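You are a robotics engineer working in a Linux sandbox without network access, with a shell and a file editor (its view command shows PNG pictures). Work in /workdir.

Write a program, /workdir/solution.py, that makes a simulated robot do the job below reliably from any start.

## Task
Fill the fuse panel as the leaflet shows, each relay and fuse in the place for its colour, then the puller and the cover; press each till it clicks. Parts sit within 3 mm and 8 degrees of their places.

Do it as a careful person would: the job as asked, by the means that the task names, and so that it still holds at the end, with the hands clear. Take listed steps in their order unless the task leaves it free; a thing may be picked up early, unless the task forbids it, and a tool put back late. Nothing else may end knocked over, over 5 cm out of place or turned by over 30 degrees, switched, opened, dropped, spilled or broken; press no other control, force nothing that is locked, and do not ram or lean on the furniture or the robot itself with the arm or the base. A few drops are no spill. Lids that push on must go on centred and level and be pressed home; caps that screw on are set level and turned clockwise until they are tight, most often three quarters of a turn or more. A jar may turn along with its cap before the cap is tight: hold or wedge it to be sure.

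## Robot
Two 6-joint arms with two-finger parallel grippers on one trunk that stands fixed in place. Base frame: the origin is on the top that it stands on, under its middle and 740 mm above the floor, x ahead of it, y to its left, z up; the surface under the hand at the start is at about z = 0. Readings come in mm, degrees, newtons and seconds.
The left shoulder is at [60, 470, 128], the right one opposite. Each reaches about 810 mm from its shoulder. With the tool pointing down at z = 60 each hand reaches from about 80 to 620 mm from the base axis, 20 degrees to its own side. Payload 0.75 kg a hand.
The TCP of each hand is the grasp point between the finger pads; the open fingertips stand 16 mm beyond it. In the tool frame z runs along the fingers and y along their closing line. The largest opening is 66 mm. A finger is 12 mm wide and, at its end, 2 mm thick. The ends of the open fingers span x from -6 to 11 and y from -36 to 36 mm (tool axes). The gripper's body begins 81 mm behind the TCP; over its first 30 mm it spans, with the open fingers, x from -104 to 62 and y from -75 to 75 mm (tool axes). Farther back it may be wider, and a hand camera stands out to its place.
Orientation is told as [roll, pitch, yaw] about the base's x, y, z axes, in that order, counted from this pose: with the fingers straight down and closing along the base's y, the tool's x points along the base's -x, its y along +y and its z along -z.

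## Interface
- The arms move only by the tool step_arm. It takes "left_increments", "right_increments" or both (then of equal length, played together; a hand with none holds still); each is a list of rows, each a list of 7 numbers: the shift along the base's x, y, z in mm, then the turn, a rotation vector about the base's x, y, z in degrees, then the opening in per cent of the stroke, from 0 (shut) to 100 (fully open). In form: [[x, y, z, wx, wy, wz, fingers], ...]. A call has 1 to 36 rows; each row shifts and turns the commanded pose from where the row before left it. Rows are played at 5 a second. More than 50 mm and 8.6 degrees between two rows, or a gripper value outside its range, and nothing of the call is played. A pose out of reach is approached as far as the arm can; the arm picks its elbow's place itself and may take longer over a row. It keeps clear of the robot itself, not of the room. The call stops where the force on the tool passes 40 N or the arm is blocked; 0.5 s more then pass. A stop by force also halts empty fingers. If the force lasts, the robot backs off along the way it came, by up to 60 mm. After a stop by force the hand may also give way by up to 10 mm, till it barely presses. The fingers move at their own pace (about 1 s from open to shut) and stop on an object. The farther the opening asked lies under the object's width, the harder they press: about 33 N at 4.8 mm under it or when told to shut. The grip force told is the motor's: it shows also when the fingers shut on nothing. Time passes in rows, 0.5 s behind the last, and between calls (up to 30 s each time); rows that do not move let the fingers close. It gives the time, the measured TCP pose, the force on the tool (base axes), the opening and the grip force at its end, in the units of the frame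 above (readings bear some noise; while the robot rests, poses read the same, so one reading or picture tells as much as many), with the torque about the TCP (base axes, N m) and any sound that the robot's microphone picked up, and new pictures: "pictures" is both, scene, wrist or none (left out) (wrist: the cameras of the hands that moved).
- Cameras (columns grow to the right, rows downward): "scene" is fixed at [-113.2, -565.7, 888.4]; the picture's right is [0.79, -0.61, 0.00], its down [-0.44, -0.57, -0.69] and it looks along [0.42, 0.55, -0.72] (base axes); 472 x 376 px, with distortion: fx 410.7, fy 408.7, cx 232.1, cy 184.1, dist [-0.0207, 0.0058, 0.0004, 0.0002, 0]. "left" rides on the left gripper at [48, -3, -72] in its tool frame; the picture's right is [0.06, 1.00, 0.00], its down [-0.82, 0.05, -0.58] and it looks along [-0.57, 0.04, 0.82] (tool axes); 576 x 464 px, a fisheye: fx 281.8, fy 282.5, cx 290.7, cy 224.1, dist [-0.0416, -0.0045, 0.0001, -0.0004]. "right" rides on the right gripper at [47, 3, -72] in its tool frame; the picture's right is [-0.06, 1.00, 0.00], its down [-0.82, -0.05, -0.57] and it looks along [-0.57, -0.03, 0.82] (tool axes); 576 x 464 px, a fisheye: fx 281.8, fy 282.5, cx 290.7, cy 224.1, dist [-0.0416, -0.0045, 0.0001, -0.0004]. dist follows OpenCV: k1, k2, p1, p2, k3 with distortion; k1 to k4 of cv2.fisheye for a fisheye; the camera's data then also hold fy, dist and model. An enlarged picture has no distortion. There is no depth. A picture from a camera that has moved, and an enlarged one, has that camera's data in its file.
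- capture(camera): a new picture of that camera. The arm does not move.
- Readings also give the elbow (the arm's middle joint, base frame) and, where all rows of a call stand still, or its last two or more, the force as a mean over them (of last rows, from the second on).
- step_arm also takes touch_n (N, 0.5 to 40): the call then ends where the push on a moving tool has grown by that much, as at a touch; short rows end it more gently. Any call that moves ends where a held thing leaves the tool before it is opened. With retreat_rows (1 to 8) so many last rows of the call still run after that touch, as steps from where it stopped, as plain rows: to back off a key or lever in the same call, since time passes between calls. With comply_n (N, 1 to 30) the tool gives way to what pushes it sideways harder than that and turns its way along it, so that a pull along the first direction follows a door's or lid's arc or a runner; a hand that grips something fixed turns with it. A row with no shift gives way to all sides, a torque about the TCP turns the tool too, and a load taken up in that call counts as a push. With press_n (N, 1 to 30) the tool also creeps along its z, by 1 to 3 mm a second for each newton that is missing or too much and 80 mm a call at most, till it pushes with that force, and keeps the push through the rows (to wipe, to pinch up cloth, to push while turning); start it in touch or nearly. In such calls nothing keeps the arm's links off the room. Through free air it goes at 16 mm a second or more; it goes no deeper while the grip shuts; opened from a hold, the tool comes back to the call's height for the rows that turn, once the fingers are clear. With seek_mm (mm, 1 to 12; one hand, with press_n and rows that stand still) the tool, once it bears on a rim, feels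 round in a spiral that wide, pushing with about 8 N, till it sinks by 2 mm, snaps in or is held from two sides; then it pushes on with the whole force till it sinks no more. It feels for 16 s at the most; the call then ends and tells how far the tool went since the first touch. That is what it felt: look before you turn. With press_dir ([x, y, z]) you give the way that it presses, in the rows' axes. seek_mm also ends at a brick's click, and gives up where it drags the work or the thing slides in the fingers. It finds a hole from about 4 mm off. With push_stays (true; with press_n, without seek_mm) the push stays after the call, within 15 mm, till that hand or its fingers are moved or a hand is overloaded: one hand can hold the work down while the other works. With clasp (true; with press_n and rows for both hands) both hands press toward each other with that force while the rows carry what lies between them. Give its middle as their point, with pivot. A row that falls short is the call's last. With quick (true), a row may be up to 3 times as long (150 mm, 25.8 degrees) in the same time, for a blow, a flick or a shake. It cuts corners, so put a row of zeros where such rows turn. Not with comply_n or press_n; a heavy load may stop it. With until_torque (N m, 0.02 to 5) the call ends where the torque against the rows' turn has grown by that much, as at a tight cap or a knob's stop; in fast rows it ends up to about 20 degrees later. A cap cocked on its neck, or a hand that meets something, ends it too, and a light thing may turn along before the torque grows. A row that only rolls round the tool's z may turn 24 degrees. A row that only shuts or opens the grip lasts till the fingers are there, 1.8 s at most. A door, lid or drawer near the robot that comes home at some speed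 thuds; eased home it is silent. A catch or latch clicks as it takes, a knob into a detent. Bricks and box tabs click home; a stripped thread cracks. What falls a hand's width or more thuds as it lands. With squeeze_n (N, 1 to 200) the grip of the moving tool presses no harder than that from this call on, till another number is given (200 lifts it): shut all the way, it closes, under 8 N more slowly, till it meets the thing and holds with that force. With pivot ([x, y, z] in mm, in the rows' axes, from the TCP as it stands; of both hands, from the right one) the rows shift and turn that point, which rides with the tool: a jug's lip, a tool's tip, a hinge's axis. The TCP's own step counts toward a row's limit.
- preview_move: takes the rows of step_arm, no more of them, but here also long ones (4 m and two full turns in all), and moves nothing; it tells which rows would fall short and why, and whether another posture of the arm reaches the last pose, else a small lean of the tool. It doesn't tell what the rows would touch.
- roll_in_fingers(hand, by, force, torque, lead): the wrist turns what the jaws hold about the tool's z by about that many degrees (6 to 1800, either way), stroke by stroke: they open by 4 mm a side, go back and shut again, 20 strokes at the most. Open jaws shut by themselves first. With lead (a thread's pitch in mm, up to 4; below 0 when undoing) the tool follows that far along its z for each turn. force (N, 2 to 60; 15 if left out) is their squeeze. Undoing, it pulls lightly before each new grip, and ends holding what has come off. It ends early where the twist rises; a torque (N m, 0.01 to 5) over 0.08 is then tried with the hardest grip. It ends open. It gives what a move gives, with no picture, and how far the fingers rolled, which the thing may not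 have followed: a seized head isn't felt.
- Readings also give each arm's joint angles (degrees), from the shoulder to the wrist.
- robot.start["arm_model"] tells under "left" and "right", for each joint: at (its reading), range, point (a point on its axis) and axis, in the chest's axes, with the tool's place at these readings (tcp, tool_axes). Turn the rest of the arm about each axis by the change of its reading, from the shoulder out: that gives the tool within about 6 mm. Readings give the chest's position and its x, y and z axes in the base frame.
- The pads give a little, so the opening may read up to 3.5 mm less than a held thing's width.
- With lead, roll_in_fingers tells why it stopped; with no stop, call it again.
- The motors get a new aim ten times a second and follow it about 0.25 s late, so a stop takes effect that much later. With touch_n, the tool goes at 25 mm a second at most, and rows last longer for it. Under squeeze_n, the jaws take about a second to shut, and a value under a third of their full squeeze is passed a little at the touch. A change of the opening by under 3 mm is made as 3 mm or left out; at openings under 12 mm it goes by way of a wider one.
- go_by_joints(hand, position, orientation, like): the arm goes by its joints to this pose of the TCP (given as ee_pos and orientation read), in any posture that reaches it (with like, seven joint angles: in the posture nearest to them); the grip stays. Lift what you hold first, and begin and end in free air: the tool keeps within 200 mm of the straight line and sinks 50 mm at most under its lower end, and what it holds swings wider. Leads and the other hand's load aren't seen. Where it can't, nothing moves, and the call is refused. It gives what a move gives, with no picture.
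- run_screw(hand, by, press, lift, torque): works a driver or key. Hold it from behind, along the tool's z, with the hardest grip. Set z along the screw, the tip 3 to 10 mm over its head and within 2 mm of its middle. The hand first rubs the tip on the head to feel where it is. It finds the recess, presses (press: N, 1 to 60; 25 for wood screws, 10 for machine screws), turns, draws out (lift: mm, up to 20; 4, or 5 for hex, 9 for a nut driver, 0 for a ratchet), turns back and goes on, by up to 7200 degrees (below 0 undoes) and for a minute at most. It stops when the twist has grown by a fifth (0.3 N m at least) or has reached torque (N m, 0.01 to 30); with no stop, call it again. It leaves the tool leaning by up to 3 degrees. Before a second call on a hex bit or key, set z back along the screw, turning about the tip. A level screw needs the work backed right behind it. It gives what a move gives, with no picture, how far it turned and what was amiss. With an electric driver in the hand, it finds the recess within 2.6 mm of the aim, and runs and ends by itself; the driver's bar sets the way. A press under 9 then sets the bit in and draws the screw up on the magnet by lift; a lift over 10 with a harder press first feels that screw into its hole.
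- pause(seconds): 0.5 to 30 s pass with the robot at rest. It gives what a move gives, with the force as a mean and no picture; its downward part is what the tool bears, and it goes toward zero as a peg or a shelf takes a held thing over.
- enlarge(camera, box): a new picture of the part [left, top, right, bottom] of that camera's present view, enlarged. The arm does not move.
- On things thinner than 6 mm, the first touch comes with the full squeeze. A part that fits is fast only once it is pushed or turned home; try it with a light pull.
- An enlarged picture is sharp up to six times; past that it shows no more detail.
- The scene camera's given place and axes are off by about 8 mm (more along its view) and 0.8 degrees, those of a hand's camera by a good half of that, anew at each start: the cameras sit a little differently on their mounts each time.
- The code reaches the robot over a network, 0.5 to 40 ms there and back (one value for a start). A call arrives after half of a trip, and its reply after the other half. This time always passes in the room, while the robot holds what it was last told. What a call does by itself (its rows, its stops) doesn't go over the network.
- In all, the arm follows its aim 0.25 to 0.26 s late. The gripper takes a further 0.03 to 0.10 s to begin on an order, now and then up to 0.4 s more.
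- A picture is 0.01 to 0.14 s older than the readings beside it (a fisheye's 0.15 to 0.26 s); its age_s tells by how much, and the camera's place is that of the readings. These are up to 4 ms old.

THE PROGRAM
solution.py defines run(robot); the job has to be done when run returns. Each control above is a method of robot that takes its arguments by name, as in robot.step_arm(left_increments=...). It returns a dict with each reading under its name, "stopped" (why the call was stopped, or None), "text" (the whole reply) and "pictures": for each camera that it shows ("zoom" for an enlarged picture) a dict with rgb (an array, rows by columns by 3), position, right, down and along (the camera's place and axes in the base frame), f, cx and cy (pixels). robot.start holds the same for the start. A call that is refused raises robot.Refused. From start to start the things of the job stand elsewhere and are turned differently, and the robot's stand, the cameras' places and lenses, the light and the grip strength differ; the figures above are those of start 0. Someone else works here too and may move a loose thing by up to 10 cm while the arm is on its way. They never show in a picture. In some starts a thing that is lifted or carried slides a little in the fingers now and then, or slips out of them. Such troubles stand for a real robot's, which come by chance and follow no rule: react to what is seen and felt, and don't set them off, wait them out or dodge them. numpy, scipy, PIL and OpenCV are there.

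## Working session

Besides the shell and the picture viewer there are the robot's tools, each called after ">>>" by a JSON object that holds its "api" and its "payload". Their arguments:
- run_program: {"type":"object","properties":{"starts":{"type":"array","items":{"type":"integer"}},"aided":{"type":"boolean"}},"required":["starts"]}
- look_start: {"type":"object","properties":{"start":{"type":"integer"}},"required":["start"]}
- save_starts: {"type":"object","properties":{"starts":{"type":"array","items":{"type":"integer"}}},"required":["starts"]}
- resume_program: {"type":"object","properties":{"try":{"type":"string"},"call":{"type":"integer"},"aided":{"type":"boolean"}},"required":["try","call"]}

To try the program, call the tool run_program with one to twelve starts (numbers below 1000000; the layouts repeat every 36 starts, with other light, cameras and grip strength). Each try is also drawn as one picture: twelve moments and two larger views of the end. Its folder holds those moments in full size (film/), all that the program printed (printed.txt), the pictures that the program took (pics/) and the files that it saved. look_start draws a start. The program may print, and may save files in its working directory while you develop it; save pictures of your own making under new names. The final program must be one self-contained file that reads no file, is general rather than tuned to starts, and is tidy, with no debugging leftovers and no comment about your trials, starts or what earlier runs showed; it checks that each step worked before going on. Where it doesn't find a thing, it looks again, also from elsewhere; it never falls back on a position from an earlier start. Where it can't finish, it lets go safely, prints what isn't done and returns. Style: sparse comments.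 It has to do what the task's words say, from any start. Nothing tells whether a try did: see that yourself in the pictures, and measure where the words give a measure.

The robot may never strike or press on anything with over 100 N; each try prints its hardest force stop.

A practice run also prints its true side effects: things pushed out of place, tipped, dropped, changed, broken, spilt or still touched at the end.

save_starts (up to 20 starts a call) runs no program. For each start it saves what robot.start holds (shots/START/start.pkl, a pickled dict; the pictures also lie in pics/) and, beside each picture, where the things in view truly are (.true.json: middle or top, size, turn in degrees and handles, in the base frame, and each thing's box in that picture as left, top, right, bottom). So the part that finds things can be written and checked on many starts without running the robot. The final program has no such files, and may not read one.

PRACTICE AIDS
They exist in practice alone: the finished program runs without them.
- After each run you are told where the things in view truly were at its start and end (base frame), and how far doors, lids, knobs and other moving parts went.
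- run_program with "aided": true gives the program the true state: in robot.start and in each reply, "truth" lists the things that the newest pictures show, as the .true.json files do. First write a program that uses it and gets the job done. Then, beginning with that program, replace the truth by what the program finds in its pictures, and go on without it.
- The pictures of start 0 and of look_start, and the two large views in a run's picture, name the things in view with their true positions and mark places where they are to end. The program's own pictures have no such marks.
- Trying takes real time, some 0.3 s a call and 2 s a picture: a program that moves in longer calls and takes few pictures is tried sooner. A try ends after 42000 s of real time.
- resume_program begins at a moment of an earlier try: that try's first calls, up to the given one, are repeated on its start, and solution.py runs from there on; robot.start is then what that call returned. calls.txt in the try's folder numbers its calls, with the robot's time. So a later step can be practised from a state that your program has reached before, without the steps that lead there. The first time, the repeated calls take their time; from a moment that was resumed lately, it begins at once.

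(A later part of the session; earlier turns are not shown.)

```bash
cd /workdir; wc -l src/* exp/m1.py tools/*
```

```text
  103 src/10_math.py
  241 src/20_fit.py
   80 src/30_shapes.py
  142 src/40_arm.py
   77 src/45_body.py
   97 src/50_scene.py
   93 exp/m1.py
    3 tools/build.sh
   36 tools/calib.py
   24 tools/dev.py
   14 tools/mont.py
   18 tools/plot.py
   15 tools/rec.py
    9 tools/startsmont.py
  952 total
```

```bash
cd /workdir; cat src/10_math.py src/20_fit.py
```

```text
"""Fills the fuse panel: relays, fuses, puller, cover.

One hand lifts a part off the bench, the other takes it over by its top and plugs it in. All places
come from the hand cameras, by fitting the known shapes to the edges in their pictures.
Units: mm, radians, N. A pose is a 4 x 4 matrix; a twist is (shift, rotation vector).
"""
import itertools

import cv2
import numpy as np
from scipy.spatial import ConvexHull
from scipy.spatial.transform import Rotation

HANDS = ('left', 'right')
OTHER = {'left': 'right', 'right': 'left'}
DEG = np.pi / 180
EX, EY, EZ = np.eye(3)


class Trouble(Exception):
    """A step did not work out."""


# ---------------------------------------------------------------- poses

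def unit(v):
    v = np.asarray(v, float)
    return v / (np.linalg.norm(v, axis=-1, keepdims=True) + 1e-12)


def cross_matrix(v):
    return np.array([[0, -v[2], v[1]], [v[2], 0, -v[0]], [-v[1], v[0], 0]])


def rot(w):
    angle = np.sqrt(np.dot(w, w))
    if angle < 1e-12:
        return np.eye(3)
    k = cross_matrix(np.asarray(w) / angle)
    return np.eye(3) + np.sin(angle) * k + (1 - np.cos(angle)) * k @ k


def rotvec(r):
    v = np.array([r[2, 1] - r[1, 2], r[0, 2] - r[2, 0], r[1, 0] - r[0, 1]]) / 2
    sin, cos = np.sqrt(v @ v), (np.trace(r) - 1) / 2
    if cos < -0.99:
        return Rotation.from_matrix(r).as_rotvec()
    return v * np.arctan2(sin, cos) / sin if sin > 1e-12 else v


def pose(r=None, p=(0, 0, 0)):
    t = np.eye(4)
    t[:3, 3] = p
    if r is not None:
        t[:3, :3] = r
    return t


def shift(x=0.0, y=0.0, z=0.0):
    return pose(p=(x, y, z))


def turn(axis, degrees):
    return pose(rot(np.asarray(axis) * degrees * DEG))


def inv(t):
    return pose(t[:3, :3].T, -t[:3, :3].T @ t[:3, 3])


def apply(t, points):
    return np.asarray(points, float) @ t[:3, :3].T + t[:3, 3]


def from_twist(d):
    return pose(rot(d[3:]), d[:3])


def twist(t):
    return np.r_[t[:3, 3], rotvec(t[:3, :3])]


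def adjoint(t):
    """Carries a twist from the frame t into its parent."""
    r = t[:3, :3]
    return np.block([[r, cross_matrix(t[:3, 3]) @ r], [np.zeros((3, 3)), r]])


def axes(z, x):
    """The rotation with this z and an x as near as may be to the given one."""
    z = unit(z)
    x = unit(x - z * np.dot(x, z))
    return np.c_[x, np.cross(z, x), z]


def spread(mm, degrees):
    return np.diag(np.r_[np.broadcast_to(mm, 3), np.broadcast_to(degrees, 3) * DEG] ** 2)


def lean(direction, target=EZ):
    return np.arccos(np.clip(np.dot(direction, target), -1, 1)) / DEG


# ---------------------------------------------------------------- pictures and shape fitting

class View:
    """A picture with its lens, and the pose at which the camera is believed to have stood."""

    def __init__(self, picture, at=None, gain=1.0):
        self.rgb = picture['rgb']
        self.f = np.array([picture['f'], picture.get('fy', picture['f'])], float)
        self.c = np.array([picture['cx'], picture['cy']], float) - 0.5
        self.k = picture['dist'] if picture.get('model') == 'fisheye' else None
        u, _, vt = np.linalg.svd(np.c_[picture['right'], picture['down'], picture['along']])
        self.told = pose(u @ vt, picture['position'])
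        self.at = self.told if at is None else at
        self.size = np.array(self.rgb.shape[1::-1])
        balanced = (self.rgb * gain).astype(np.float32)
        self.log = cv2.GaussianBlur(np.log(balanced + 25), (0, 0), 0.7)
        self.tones = hsv(cv2.GaussianBlur(balanced, (0, 0), 0.7))

    def bend(self, angle):
        a2, k = angle * angle, self.k
        return 1 + a2 * (k[0] + a2 * (k[1] + a2 * (k[2] + a2 * k[3])))

    def project(self, points):
        v = apply(inv(self.at), points)
        if self.k is None:
            return v[..., :2] / np.maximum(v[..., 2:], 1e-3) * self.f + self.c
        r = np.hypot(v[..., 0], v[..., 1]) + 1e-9
        angle = np.minimum(np.arctan2(r, v[..., 2]), 1.5)
        return v[..., :2] * (angle * self.bend(angle) / r)[..., None] * self.f + self.c

    def rays(self, pixels):
        m = (np.asarray(pixels, float) - self.c) / self.f
        if self.k is None:
            v = unit(np.concatenate([m, np.ones_like(m[..., :1])], -1))
        else:
            angle = r = np.hypot(m[..., 0], m[..., 1]) + 1e-9
            for _ in range(5):
                angle = r / self.bend(angle)
            v = np.concatenate([m * (np.sin(angle) / r)[..., None], np.cos(angle)[..., None]], -1)
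        return v @ self.at[:3, :3].T

    def ground(self, pixels, z=0.0):
        v = self.rays(pixels)
        return self.at[:3, 3] + v * (z - self.at[2, 3]) / np.minimum(v[..., 2:], -1e-3)

    def holds(self, pixels, margin=3):
        ok = ((pixels >= margin) & (pixels <= self.size - 1 - margin)).all(-1)
        if self.k is not None:
            ok &= np.linalg.norm(pixels - self.c, axis=-1) < self.size[0] / 2 - 8 - margin
        return ok

    def sample(self, image, pixels):
        grid = pixels.reshape(len(pixels), -1, 2).astype(np.float32)
        values = cv2.remap(image, grid, None, cv2.INTER_LINEAR, borderMode=cv2.BORDER_REPLICATE)
        return values.reshape(pixels.shape[:-1] + image.shape[2:])


def box(x, y, z):
    """Lower and upper corner; each span is (from, to), or a width about zero."""
    return np.array([(-s / 2, s / 2) if np.isscalar(s) else sorted(s) for s in (x, y, z)], float).T


def corners(b):
    return np.array(list(itertools.product(*b.T)))


def box_planes(b):
    return np.r_[np.c_[-np.eye(3), b[0]], np.c_[np.eye(3), -b[1]]]


def placed(t, solids):
    """Convex solids are arrays of planes (normal, offset), negative inside."""
    back = inv(t)
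    return [planes @ back for planes in solids]


def hidden(points, eye, solids):
    out = np.zeros(len(points), bool)
    for planes in solids:
        start = points @ planes[:, :3].T + planes[:, 3]
        slope = planes[:, :3] @ eye + planes[:, 3] - start
        at = -start / np.where(np.abs(slope) < 1e-9, 1e-9, slope)
        enter = np.where(slope < 0, at, 0).max(1)
        out |= np.maximum(enter, 0) < np.minimum(np.where(slope < 0, 1, at).min(1), 1)
    return out


class Shape:
    """Boxes, and points along those edges that show in pictures."""

    def __init__(self):
        self.boxes, self.solids, self.points = [], [], np.zeros((0, 15))

    def line(self, a, b, n1, n2, step, radius=0.0, weight=1.0, bright=0):
        """An edge between faces n1 and n2; bright tells whether face n1 is the lighter side."""
        a, b = np.asarray(a, float), np.asarray(b, float)
        length = np.linalg.norm(b - a)
        n = max(1, round(length / step))
        end = min(0.3, (radius + 0.4) / length)
        s = end + (1 - 2 * end) * (np.arange(n) + 0.5) / n
        rest = np.r_[(b - a) / length, n1, n2, radius, weight, bright]
        self.points = np.r_[self.points, np.c_[a + s[:, None] * (b - a), np.tile(rest, (n, 1))]]

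    def add(self, b, step=0.0, radius=0.0, weight=1.0, bright=0, rim=None, sides=True, foot=True):
        """A box; with a step also its edges: the upper rim, the upright sides, the foot."""
        self.boxes.append(b)
        self.solids.append(box_planes(b + [[0.1 + 0.3 * radius], [-0.1 - 0.3 * radius]]))
        if not step:
            return
        for (i, j, k), si, sj in itertools.product(((2, 0, 1), (2, 1, 0), (0, 1, 2)), (0, 1), (0, 1)):
            if (i == 0 and not sides) or (i == 2 and si == 0 and not foot) or (i == 2 and si == 1 and rim is False):
                continue
            ends = b.copy()
            ends[:, i], ends[:, j] = b[si, i], b[sj, j]
            n1, n2 = np.eye(3)[i] * (2 * si - 1), np.eye(3)[j] * (2 * sj - 1)
            self.line(*ends, n1, n2, step, radius, weight, bright if i == 2 and si else 0)

    def mark(self, x, y, z, step, weight=1.0, bright=1):
        """A rectangle printed on a face that looks along z."""
        ring = np.array([[x[0], y[0], z], [x[1], y[0], z], [x[1], y[1], z], [x[0], y[1], z]])
        for a, b in zip(ring, np.roll(ring, -1, 0)):
            self.line(a, b, EZ, unit(unit(np.cross(b - a, EZ)) * 0.01 + EZ), step, 0, weight, bright)

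    def outline(self, eye):
        """The edge points that face the eye, their directions, outward sides, weights and row numbers."""
        p, t, n1, n2, (radius, weight, bright) = *np.split(self.points[:, :12], 4, 1), self.points[:, 12:].T
        sight = unit(eye - p)
        f1, f2 = (sight * n1).sum(1), (sight * n2).sum(1)
        crease = np.minimum(f1, f2) > 0.08
        out = unit(np.cross(t, sight))
        away = np.where(crease[:, None], n2 - n1, n1 + n2)
        out *= np.sign((out * away).sum(1))[:, None]
        p = p + radius[:, None] * (np.where(crease[:, None], unit(n1 + n2), out) - n1 - n2)
        weight = weight * np.where(crease & (radius > 0), 0.5, 1)
        keep = (np.maximum(f1, f2) > 0.08) & (np.abs((sight * t).sum(1)) < 0.97)
        keep = np.flatnonzero(keep)
        keep = keep[~hidden(p[keep], eye, self.solids)]
        return p[keep], t[keep], out[keep], weight[keep], (bright * (f1 > 0.08))[keep], keep


def edge_profiles(shape, at, view, screens, reach):
    """For each visible edge point: edge strength across it, and how a twist of the shape moves it (px)."""
    eye = view.at[:3, 3]
    p, t, out, weight, bright, index = shape.outline(apply(inv(at), eye))
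    world = apply(at, p)
    u = view.project(world)
    keep = view.holds(u) & ~hidden(world, eye, screens)
    p, t, out, weight, bright, index, world, u = (a[keep] for a in (p, t, out, weight, bright, index, world, u))
    if len(p) < 4:
        return None
    slope = np.stack([view.project(world + 0.05 * at[:3, i]) - u for i in range(3)], -1) / 0.05
    along = unit(np.einsum('nij,nj->ni', slope, t))
    normal = along[:, ::-1] * [1, -1]
    normal *= np.sign(np.einsum('ni,nij,nj->n', normal, slope, out))[:, None]
    pull = np.einsum('ni,nij->nj', normal, slope)
    offsets = np.arange(-2 * reach - 2, 2 * reach + 2.1) / 2
    line = u[:, None] + offsets[None, :, None] * normal[:, None]
    colour = sum(view.sample(view.log, line + s * along[:, None]) for s in (-2, -1, 0, 1, 2)) / 5
    step = colour[:, :-4] - colour[:, 4:]
    strength = np.linalg.norm(step, axis=-1) * np.where(bright[:, None] * step.sum(-1) < 0, 0.1, 1)
    strength *= view.holds(line[:, 2:-2], 1)
    return dict(strength=strength, jac=np.c_[pull, np.cross(p, pull)], weight=weight, u=u, normal=normal,
                index=index)


def ridges(strength, floor):
    """Sub-pixel offsets of the local maxima, and how much each counts as an edge."""
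    a, b, c = strength[:, :-2], strength[:, 1:-1], strength[:, 2:]
    peak = (b > a) & (b >= c) & (b > floor)
    offset = np.arange(b.shape[1]) - (b.shape[1] - 1) / 2 + np.clip((c - a) / (4 * b - 2 * a - 2 * c + 1e-9), -.5, .5)
    return offset / 2, np.where(peak, b / (b + 4 * floor), 0)


def search(strength, jac, weight, cov, offset, floor, rng):
    """The twist that lays most points on edges, by sampling from cov and narrowing down."""
    worth = ridges(strength, floor)[1].astype(np.float32)
    middle, rows = (worth.shape[1] - 1) / 2, np.arange(len(worth))[None] * (worth.shape[1] + 2)
    info, mean = np.linalg.inv(cov), -offset
    for count in (3000, 1200, 800, 600, 600):
        width = np.clip(0.25 * np.median(np.sqrt(np.einsum('ni,ij,nj->n', jac, cov, jac))), 0.8, 4)
        soft = np.zeros_like(worth)
        for s in range(-int(4 * width), int(4 * width) + 1):
            moved = np.roll(np.pad(worth, ((0, 0), (20, 20))), s, 1)[:, 20:-20]
            soft = np.maximum(soft, moved * np.float32(np.exp(-(s / 2 / width) ** 2 / 2)))
        soft = np.pad(soft, ((0, 0), (1, 1))).ravel()
        d = mean + rng.standard_normal((count, 6)) @ np.linalg.cholesky(cov).T
        cols = np.clip(np.rint(2 * d @ jac.T + middle).astype(int), -1, worth.shape[1]) + 1
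        score = soft[rows + cols] @ weight / weight.sum()
        score -= 0.002 * np.einsum('ni,ij,nj->n', d + offset, info, d + offset)
        best = d[np.argsort(-score)[:25]]
        mean = best[:5].mean(0)
        cov = 0.8 * (best - mean).T @ (best - mean) / len(best) + 0.05 * cov
    return mean


class Fit:
    """Moves a shape from a guess, uncertain by cov in its own frame, onto the edges in the views."""

    def __init__(self, shape, guess, cov, views, screens=(), floor=0.04, searches=2):
        rng = np.random.default_rng(0)
        self.at, self.share, self.count, self.cov = guess, 0.0, 0, cov
        info = np.linalg.inv(cov)
        for stage in range(searches + 4):
            offset = twist(inv(guess) @ self.at)
            reach = 5
            if stage < searches:
                scale = 1 if stage == 0 else 0.12
                seen = self.profiles(shape, views, screens, 1)
                if seen is None:
                    return
                sway = np.sqrt(np.einsum('ni,ij,nj->n', seen['jac'], cov * scale, seen['jac']))
                reach = int(np.clip(2.5 * np.percentile(sway, 80), 6, 70))
            seen = self.profiles(shape, views, screens, reach)
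            if seen is None:
                return
            strength, jac, weight = seen['strength'], seen['jac'], seen['weight']
            if stage < searches:
                few = slice(None, None, 1 + len(jac) // 400)
                d = search(strength[few], jac[few], weight[few], cov * scale, offset * (stage == 0), floor, rng)
            else:
                where, worth = ridges(strength, floor)
                d, rows = np.zeros(6), np.arange(len(jac))
                for width in ((2.5, 2, 1.5) if stage == searches else (1.2, 0.9, 0.7)):
                    gap = where - (jac @ d)[:, None]
                    pick = np.argmax(worth * np.exp(-(gap / (1.5 * width)) ** 2 / 2), 1)
                    miss, found = gap[rows, pick], worth[rows, pick]
                    w = weight * found / (1 + (miss / width) ** 2) ** 2
                    normal = jac.T * w @ jac + info
                    d = d + np.linalg.solve(normal, jac.T @ (w * miss) - info @ (offset + d))
                good = (np.abs(miss) < 1.2) & (found > 0)
                self.share, self.count = weight[good].sum() / weight.sum(), int(good.sum())
                self.score = (weight * found * np.exp(-miss ** 2 / 2)).sum() / weight.sum()
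                self.cov, self.seen = np.linalg.inv(normal), dict(seen, miss=miss, good=good, w=w)
            self.at = self.at @ from_twist(d)

    def profiles(self, shape, views, screens, reach):
        parts = [edge_profiles(shape, self.at, view, screens, reach) for view in views]
        parts = [dict(p, view=np.full(len(p['u']), i)) for i, p in enumerate(parts) if p]
        return {key: np.concatenate([p[key] for p in parts]) for key in parts[0]} if parts else None
```

```bash
cd /workdir; cat src/30_shapes.py src/40_arm.py
```

```text
# ---------------------------------------------------------------- shapes

FINGER = np.array([  # corners of the finger on the tool's +y side, with the jaws shut
    [8.1, 0, 16], [-1.9, 0, 16], [8.1, 1.7, 16], [-1.9, 1.7, 16], [16.6, 23, -29], [-18, 23, -29],
    [17.5, 4.5, -35], [-25.5, 5.5, -50], [-25.5, 26, -50]])
KNUCKLE = np.array([[x, y, z] for x, z in ((17.5, -35), (29, -44), (28, -56), (21, -76), (-21, -76), (-25.5, -50))
                    for y in (4.5, 26)])
FINGER_PLANES = [np.unique(ConvexHull(p).equations.round(4), axis=0) for p in (FINGER, KNUCKLE)]
PALM = [box((-37, 32), 150, (-97, -75)), box((-113, -37), 48, (-137, -85)), box((32, 64), 24, (-93, -68)),
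        box((-37, 35), 80, (-225, -97))]


def finger_solids(opening):
    return [(planes @ shift(y=-opening / 2)) * [1, side, 1, 1] for planes in FINGER_PLANES for side in (1, -1)]


def finger_shape(opening):
    shape = Shape()
    for side in (-1, 1):
        def at(x, y, z):
            return x, side * (y + opening / 2), z
        inner, near, outer, far = -side * EY, unit([1, 0, .19]), unit([0, side, .48]), unit([-1, 0, .36])
        shape.line(at(8.1, 1.7, 16), at(13.74, 16, -14), near, outer, 1)
        shape.line(at(-1.9, 0, 16), at(-16.3, 4.1, -24), inner, far, 1.5)
        shape.line(at(8.1, 0, 16), at(-1.9, 0, 16), inner, EZ, 0.7)
        shape.line(at(8.1, 0, 16), at(8.1, 1.7, 16), near, EZ, 0.3)
        shape.line(at(8.1, 0, 16), at(15.6, 4.55, -24), inner, near, 2, weight=0.3)
    return shape


DECK, SOCKET_TOP = 30.0, 42.5
FUSE_COLOURS = ('orange', 'yellow', 'blue', 'green', 'red', 'yellow', 'orange', 'green')
SOCKETS = ([('cube', colour, 28, y) for colour, y in (('black', 72.5), ('grey', 33.5), ('black', -6.5))]
           + [('slim', 'purple', 28, -38), ('slim', 'teal', 28, -63)]
           + [('fuse', colour, -26, 77 - 22 * i) for i, colour in enumerate(FUSE_COLOURS)]
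           + [('puller', 'white', 28, -85)])
SOCKET_SIZE = {'cube': (32, 32), 'slim': (27, 18.5), 'fuse': (34, 13), 'puller': (19.8, 14)}


def panel_shape():
    """Origin on the bench under its middle, x towards the relays, y towards the first socket."""
    shape = Shape()
    for kind, _, x, y in SOCKETS:
        shape.add(box(*SOCKET_SIZE[kind], (DECK, SOCKET_TOP)) + [x, y, 0], 3.5, sides=False, foot=False,
                  bright=int(kind != 'puller'), weight=0.3 if kind == 'puller' else 1)
        if kind == 'fuse':
            shape.mark((-59.2, -46.9), (y - 9.67, y + 9.67), DECK, 3.5, weight=1.5)
    shape.add(box(126, 194, (21.5, DECK)), 8, 1, weight=0.3, sides=False, foot=False)
    shape.add(box(133, 203, (3.5, 21.5)), 8, 1, weight=0.3, foot=False)
    shape.add(box(132, 251.7, (0, 3.5)), 8, weight=0.4, sides=False, foot=False)
    return shape




HEIGHT = {'cube': 26.0, 'slim': 26.0, 'fuse': 21.6, 'puller': 42.0, 'cover': 76.0}
BODY = {'cube': box(28, 28, (0, 26)), 'slim': box(23, 15.3, (0, 26)), 'fuse': box(29.2, 7.7, (0, 21.6)),
        'puller': box(13, 8, (0, 42))}
BLADE = 11.5
BLADES = {  # middle, and size along x and y
    'cube': ((8.7, 0, 0.8, 6.4), (-7.2, 0, 6.4, 0.8), (0, 8.7, 6.4, 0.8), (0, -8.7, 6.4, 0.8)),
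    'slim': ((7.3, 0, 0.8, 6.4), (0.5, 0, 0.8, 6.4), (-7, 4.3, 4.8, 0.8), (-7, -4.3, 4.8, 0.8)),
    'fuse': ((8.15, 0, 8.1, 0.8), (-8.15, 0, 8.1, 0.8)), 'puller': ()}


def part_shape(kind, step=1.2):
    """Origin in the middle of the body's foot; seated, its axes are the panel's."""
    shape = Shape()
    if kind == 'fuse':
        shape.add(box(29.2, 7.7, (0, 18)), step, 0.5, rim=False)
        shape.add(box(29.2, 8.9, (18, 21.6)), step, 0.5)
    else:
        shape.add(BODY[kind], step, 1)
    for x, y, wide, deep in BLADES[kind]:
        shape.add(box(wide, deep, (1.5 - BLADE, 0)) + [x, y, 0], step * 1.5, weight=0.5, rim=False, foot=False)
        along = EX * (wide > deep) + EY * (wide < deep)
        tip, half, face = np.array([x, y, -BLADE]), along * (max(wide, deep) / 2 - 1.3), np.cross(along, EZ)
        for side in (face, -face):
            shape.line(tip - half + 0.2 * side, tip + half + 0.2 * side, -EZ, side, step, weight=0.5)
    return shape


# ---------------------------------------------------------------- arms

DOWN = np.diag([-1.0, 1.0, -1.0])
LIMITS = np.array([[-170, -85, 22, -150, 18, -171], [170, 78, 162, 150, 122, 171]]) * DEG
FRICTION = np.array([0.27, 0.55, 0.45, 0.1, 0.12, 0.33]) * DEG  # by how much a joint trails its aim
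FULL_OPENING = 66.0


def about(axis, angles):
    """Rotations about a base axis (0, 1, 2), for an array of angles."""
    r = np.zeros(np.shape(angles) + (3, 3))
    i, j = (axis + 1) % 3, (axis + 2) % 3
    r[..., axis, axis] = 1
    r[..., i, i] = r[..., j, j] = np.cos(angles)
    r[..., j, i] = np.sin(angles)
    r[..., i, j] = -r[..., j, i]
    return r


def ease(n):
    return (1 - np.cos(np.pi * np.arange(1, n + 1) / n)) / 2


def sides_of(change):
    return np.sign(change) * (np.abs(change) > 0.1 * DEG)


class Arm:
    """Joint angles q are the motors'; the links truly stand at q + offsets."""

    def __init__(self, start, hand):
        model = start['arm_model'][hand]
        points = np.array(model['point'] + [model['tcp']]) + start['chest position']
        self.hand, self.shoulder = hand, points[1]
        self.links = np.linalg.norm(points[[3, 5, 7]] - points[[1, 3, 5]], axis=1)
        self.offsets, self.trim = np.zeros(6), np.zeros(6)
        self.slack = np.array([-FRICTION, FRICTION])
        self.read(start)
        self.aim, self.grip = self.q + self.sag(self.q), FULL_OPENING
        self.gain = bench_gain(start['pictures'][hand]['rgb'])
        self.mount = inv(self.reading) @ View(start['pictures'][hand]).told

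    def read(self, reply):
        r = Rotation.from_euler('xyz', reply[self.hand + '_orientation'], degrees=True).as_matrix()
        self.reading = pose(r @ DOWN, reply[self.hand + '_ee_pos'])
        self.q = self.inverse(self.reading)
        self.opening = reply[self.hand + '_opening']
        self.force = np.array(reply[self.hand + '_force'])

    def chain(self, q):
        """Tool poses, and a point and the axis of each joint."""
        q = np.asarray(q)
        r, p, points, spins = np.eye(3), self.shoulder + np.zeros(q.shape[:-1] + (3,)), [], []
        for i, (axis, length) in enumerate(zip((2, 1, 1, 2, 1, 2), (0, self.links[0], self.links[1], 0, 0, self.links[2]))):
            r = r @ about(axis, q[..., i])
            points.append(p)
            spins.append(r[..., axis])
            p = p + length * r[..., 2]
        tool = np.zeros(q.shape[:-1] + (4, 4))
        tool[..., :3, :3], tool[..., :3, 3], tool[..., 3, 3] = r, p, 1
        return tool, np.stack(points, -2), np.stack(spins, -2)

    def inverse(self, tool):
        """Joint angles with the elbow up; out of reach, the arm comes out stretched."""
        upper, fore, hand = self.links
        x, y, z = np.moveaxis(tool[..., :3, 3] - hand * tool[..., :3, 2] - self.shoulder, -1, 0)
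        bend = np.arccos(np.clip((x * x + y * y + z * z - upper ** 2 - fore ** 2) / (2 * upper * fore), -1, 1))
        lift = np.arctan2(np.hypot(x, y), z) - np.arctan2(fore * np.sin(bend), upper + fore * np.cos(bend))
        swing = np.arctan2(y, x)
        m = about(1, -lift - bend) @ about(2, -swing) @ tool[..., :3, :3]
        return np.stack([swing, lift, bend, np.arctan2(m[..., 1, 2], m[..., 0, 2]),
                         np.arccos(np.clip(m[..., 2, 2], -1, 1)), np.arctan2(m[..., 2, 1], -m[..., 2, 0])], -1)

    def jacobian(self, q):
        tool, points, spins = self.chain(q)
        return np.c_[np.cross(spins, tool[:3, 3] - points), spins].T

    def sag(self, q):
        """How far the aim has to lead each joint to bear the arm's weight."""
        tool, points, spins = self.chain(q)
        masses = ((0.5, points[2], 2), (0.7, points[4], 3), (1.0, apply(tool, [-20, 0, -100]), 6))
        torque = sum(m * np.cross(spins, p - points)[:, 2] * (np.arange(6) < n) for m, p, n in masses)
        return torque * [0, 1.15, 0.9, 6, 4, 6] * DEG / 1000

    def true(self, q=None):
        """Where the tool truly is at these motor angles; trim is what the last look showed on top."""
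        tool = self.chain((self.q if q is None else q) + self.offsets)[0]
        tool[..., :3, :3] = rot(self.trim[3:]) @ tool[..., :3, :3]
        tool[..., :3, 3] += self.trim[:3]
        return tool

    def solve(self, tool):
        tool = np.array(tool)
        tool[..., :3, :3] = rot(-self.trim[3:]) @ tool[..., :3, :3]
        tool[..., :3, 3] -= self.trim[:3]
        return self.inverse(tool) - self.offsets

    def room(self, tool):
        """Degrees to the nearest joint limit."""
        q = self.solve(tool)
        return np.minimum(q - LIMITS[0], LIMITS[1] - q).min(-1) / DEG

    def swing(self, q, start=None):
        """A path on which all joints turn evenly."""
        start = self.q if start is None else start
        tools = self.chain(np.linspace(start, q, 9))[0]
        way = np.linalg.norm(np.diff(tools[:, :3, 3], axis=0), axis=1).sum()
        n = int(max(way / 26, np.abs(q - start).max() / DEG / 4.5)) + 2
        return start + (q - start) * ease(n)[:, None]

    def line(self, tool, step=20.0, start=None):
        """A straight path of the tool."""
        start = self.true(start)
        way, spin = tool[:3, 3] - start[:3, 3], rotvec(tool[:3, :3] @ start[:3, :3].T)
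        n = int(max(np.linalg.norm(way) / step, np.linalg.norm(spin) / DEG / 4)) + 1
        return self.solve([pose(rot(s * spin) @ start[:3, :3], start[:3, 3] + s * way) for s in ease(n)])

    def lead(self, q, sides):
        """The aim that brings the joints to q against sag, and against friction when they come from these sides."""
        return q + self.sag(q) + self.slack.mean(0) + sides * (self.slack[1] - self.slack[0]) / 2

    def rows(self, aims):
        rows, at = [], self.chain(self.aim)[0]
        for aim in aims:
            for n in itertools.count(1):
                tools = [at, *self.chain(np.linspace(self.aim, aim, n + 1)[1:])[0]]
                steps = [np.r_[b[:3, 3] - a[:3, 3], rotvec(b[:3, :3] @ a[:3, :3].T) / DEG] for a, b in zip(tools, tools[1:])]
                if (np.linalg.norm(np.reshape(steps, (n, 2, 3)), axis=2) < [49, 8.4]).all():
                    break
            rows += [[*map(float, step), 100 * self.grip / FULL_OPENING] for step in steps]
            self.aim, at = aim, tools[-1]
        return rows

    def learn(self, sides):
        """Takes in how far the joints, having moved freely, stayed behind their aim."""
        miss = (self.aim - self.lead(self.q, sides)) * np.abs(sides)
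        self.slack += miss * np.where(sides * [[-1], [1]] > 0, 0.5, 0.15)
        half = np.clip((self.slack[1] - self.slack[0]) / 2, FRICTION - 0.2 * DEG, FRICTION + 0.3 * DEG)
        edge = np.where(sides > 0, self.slack[1] - half, np.where(sides < 0, self.slack[0] + half, self.slack.mean(0)))
        self.slack = np.array([edge - half, edge + half])
```

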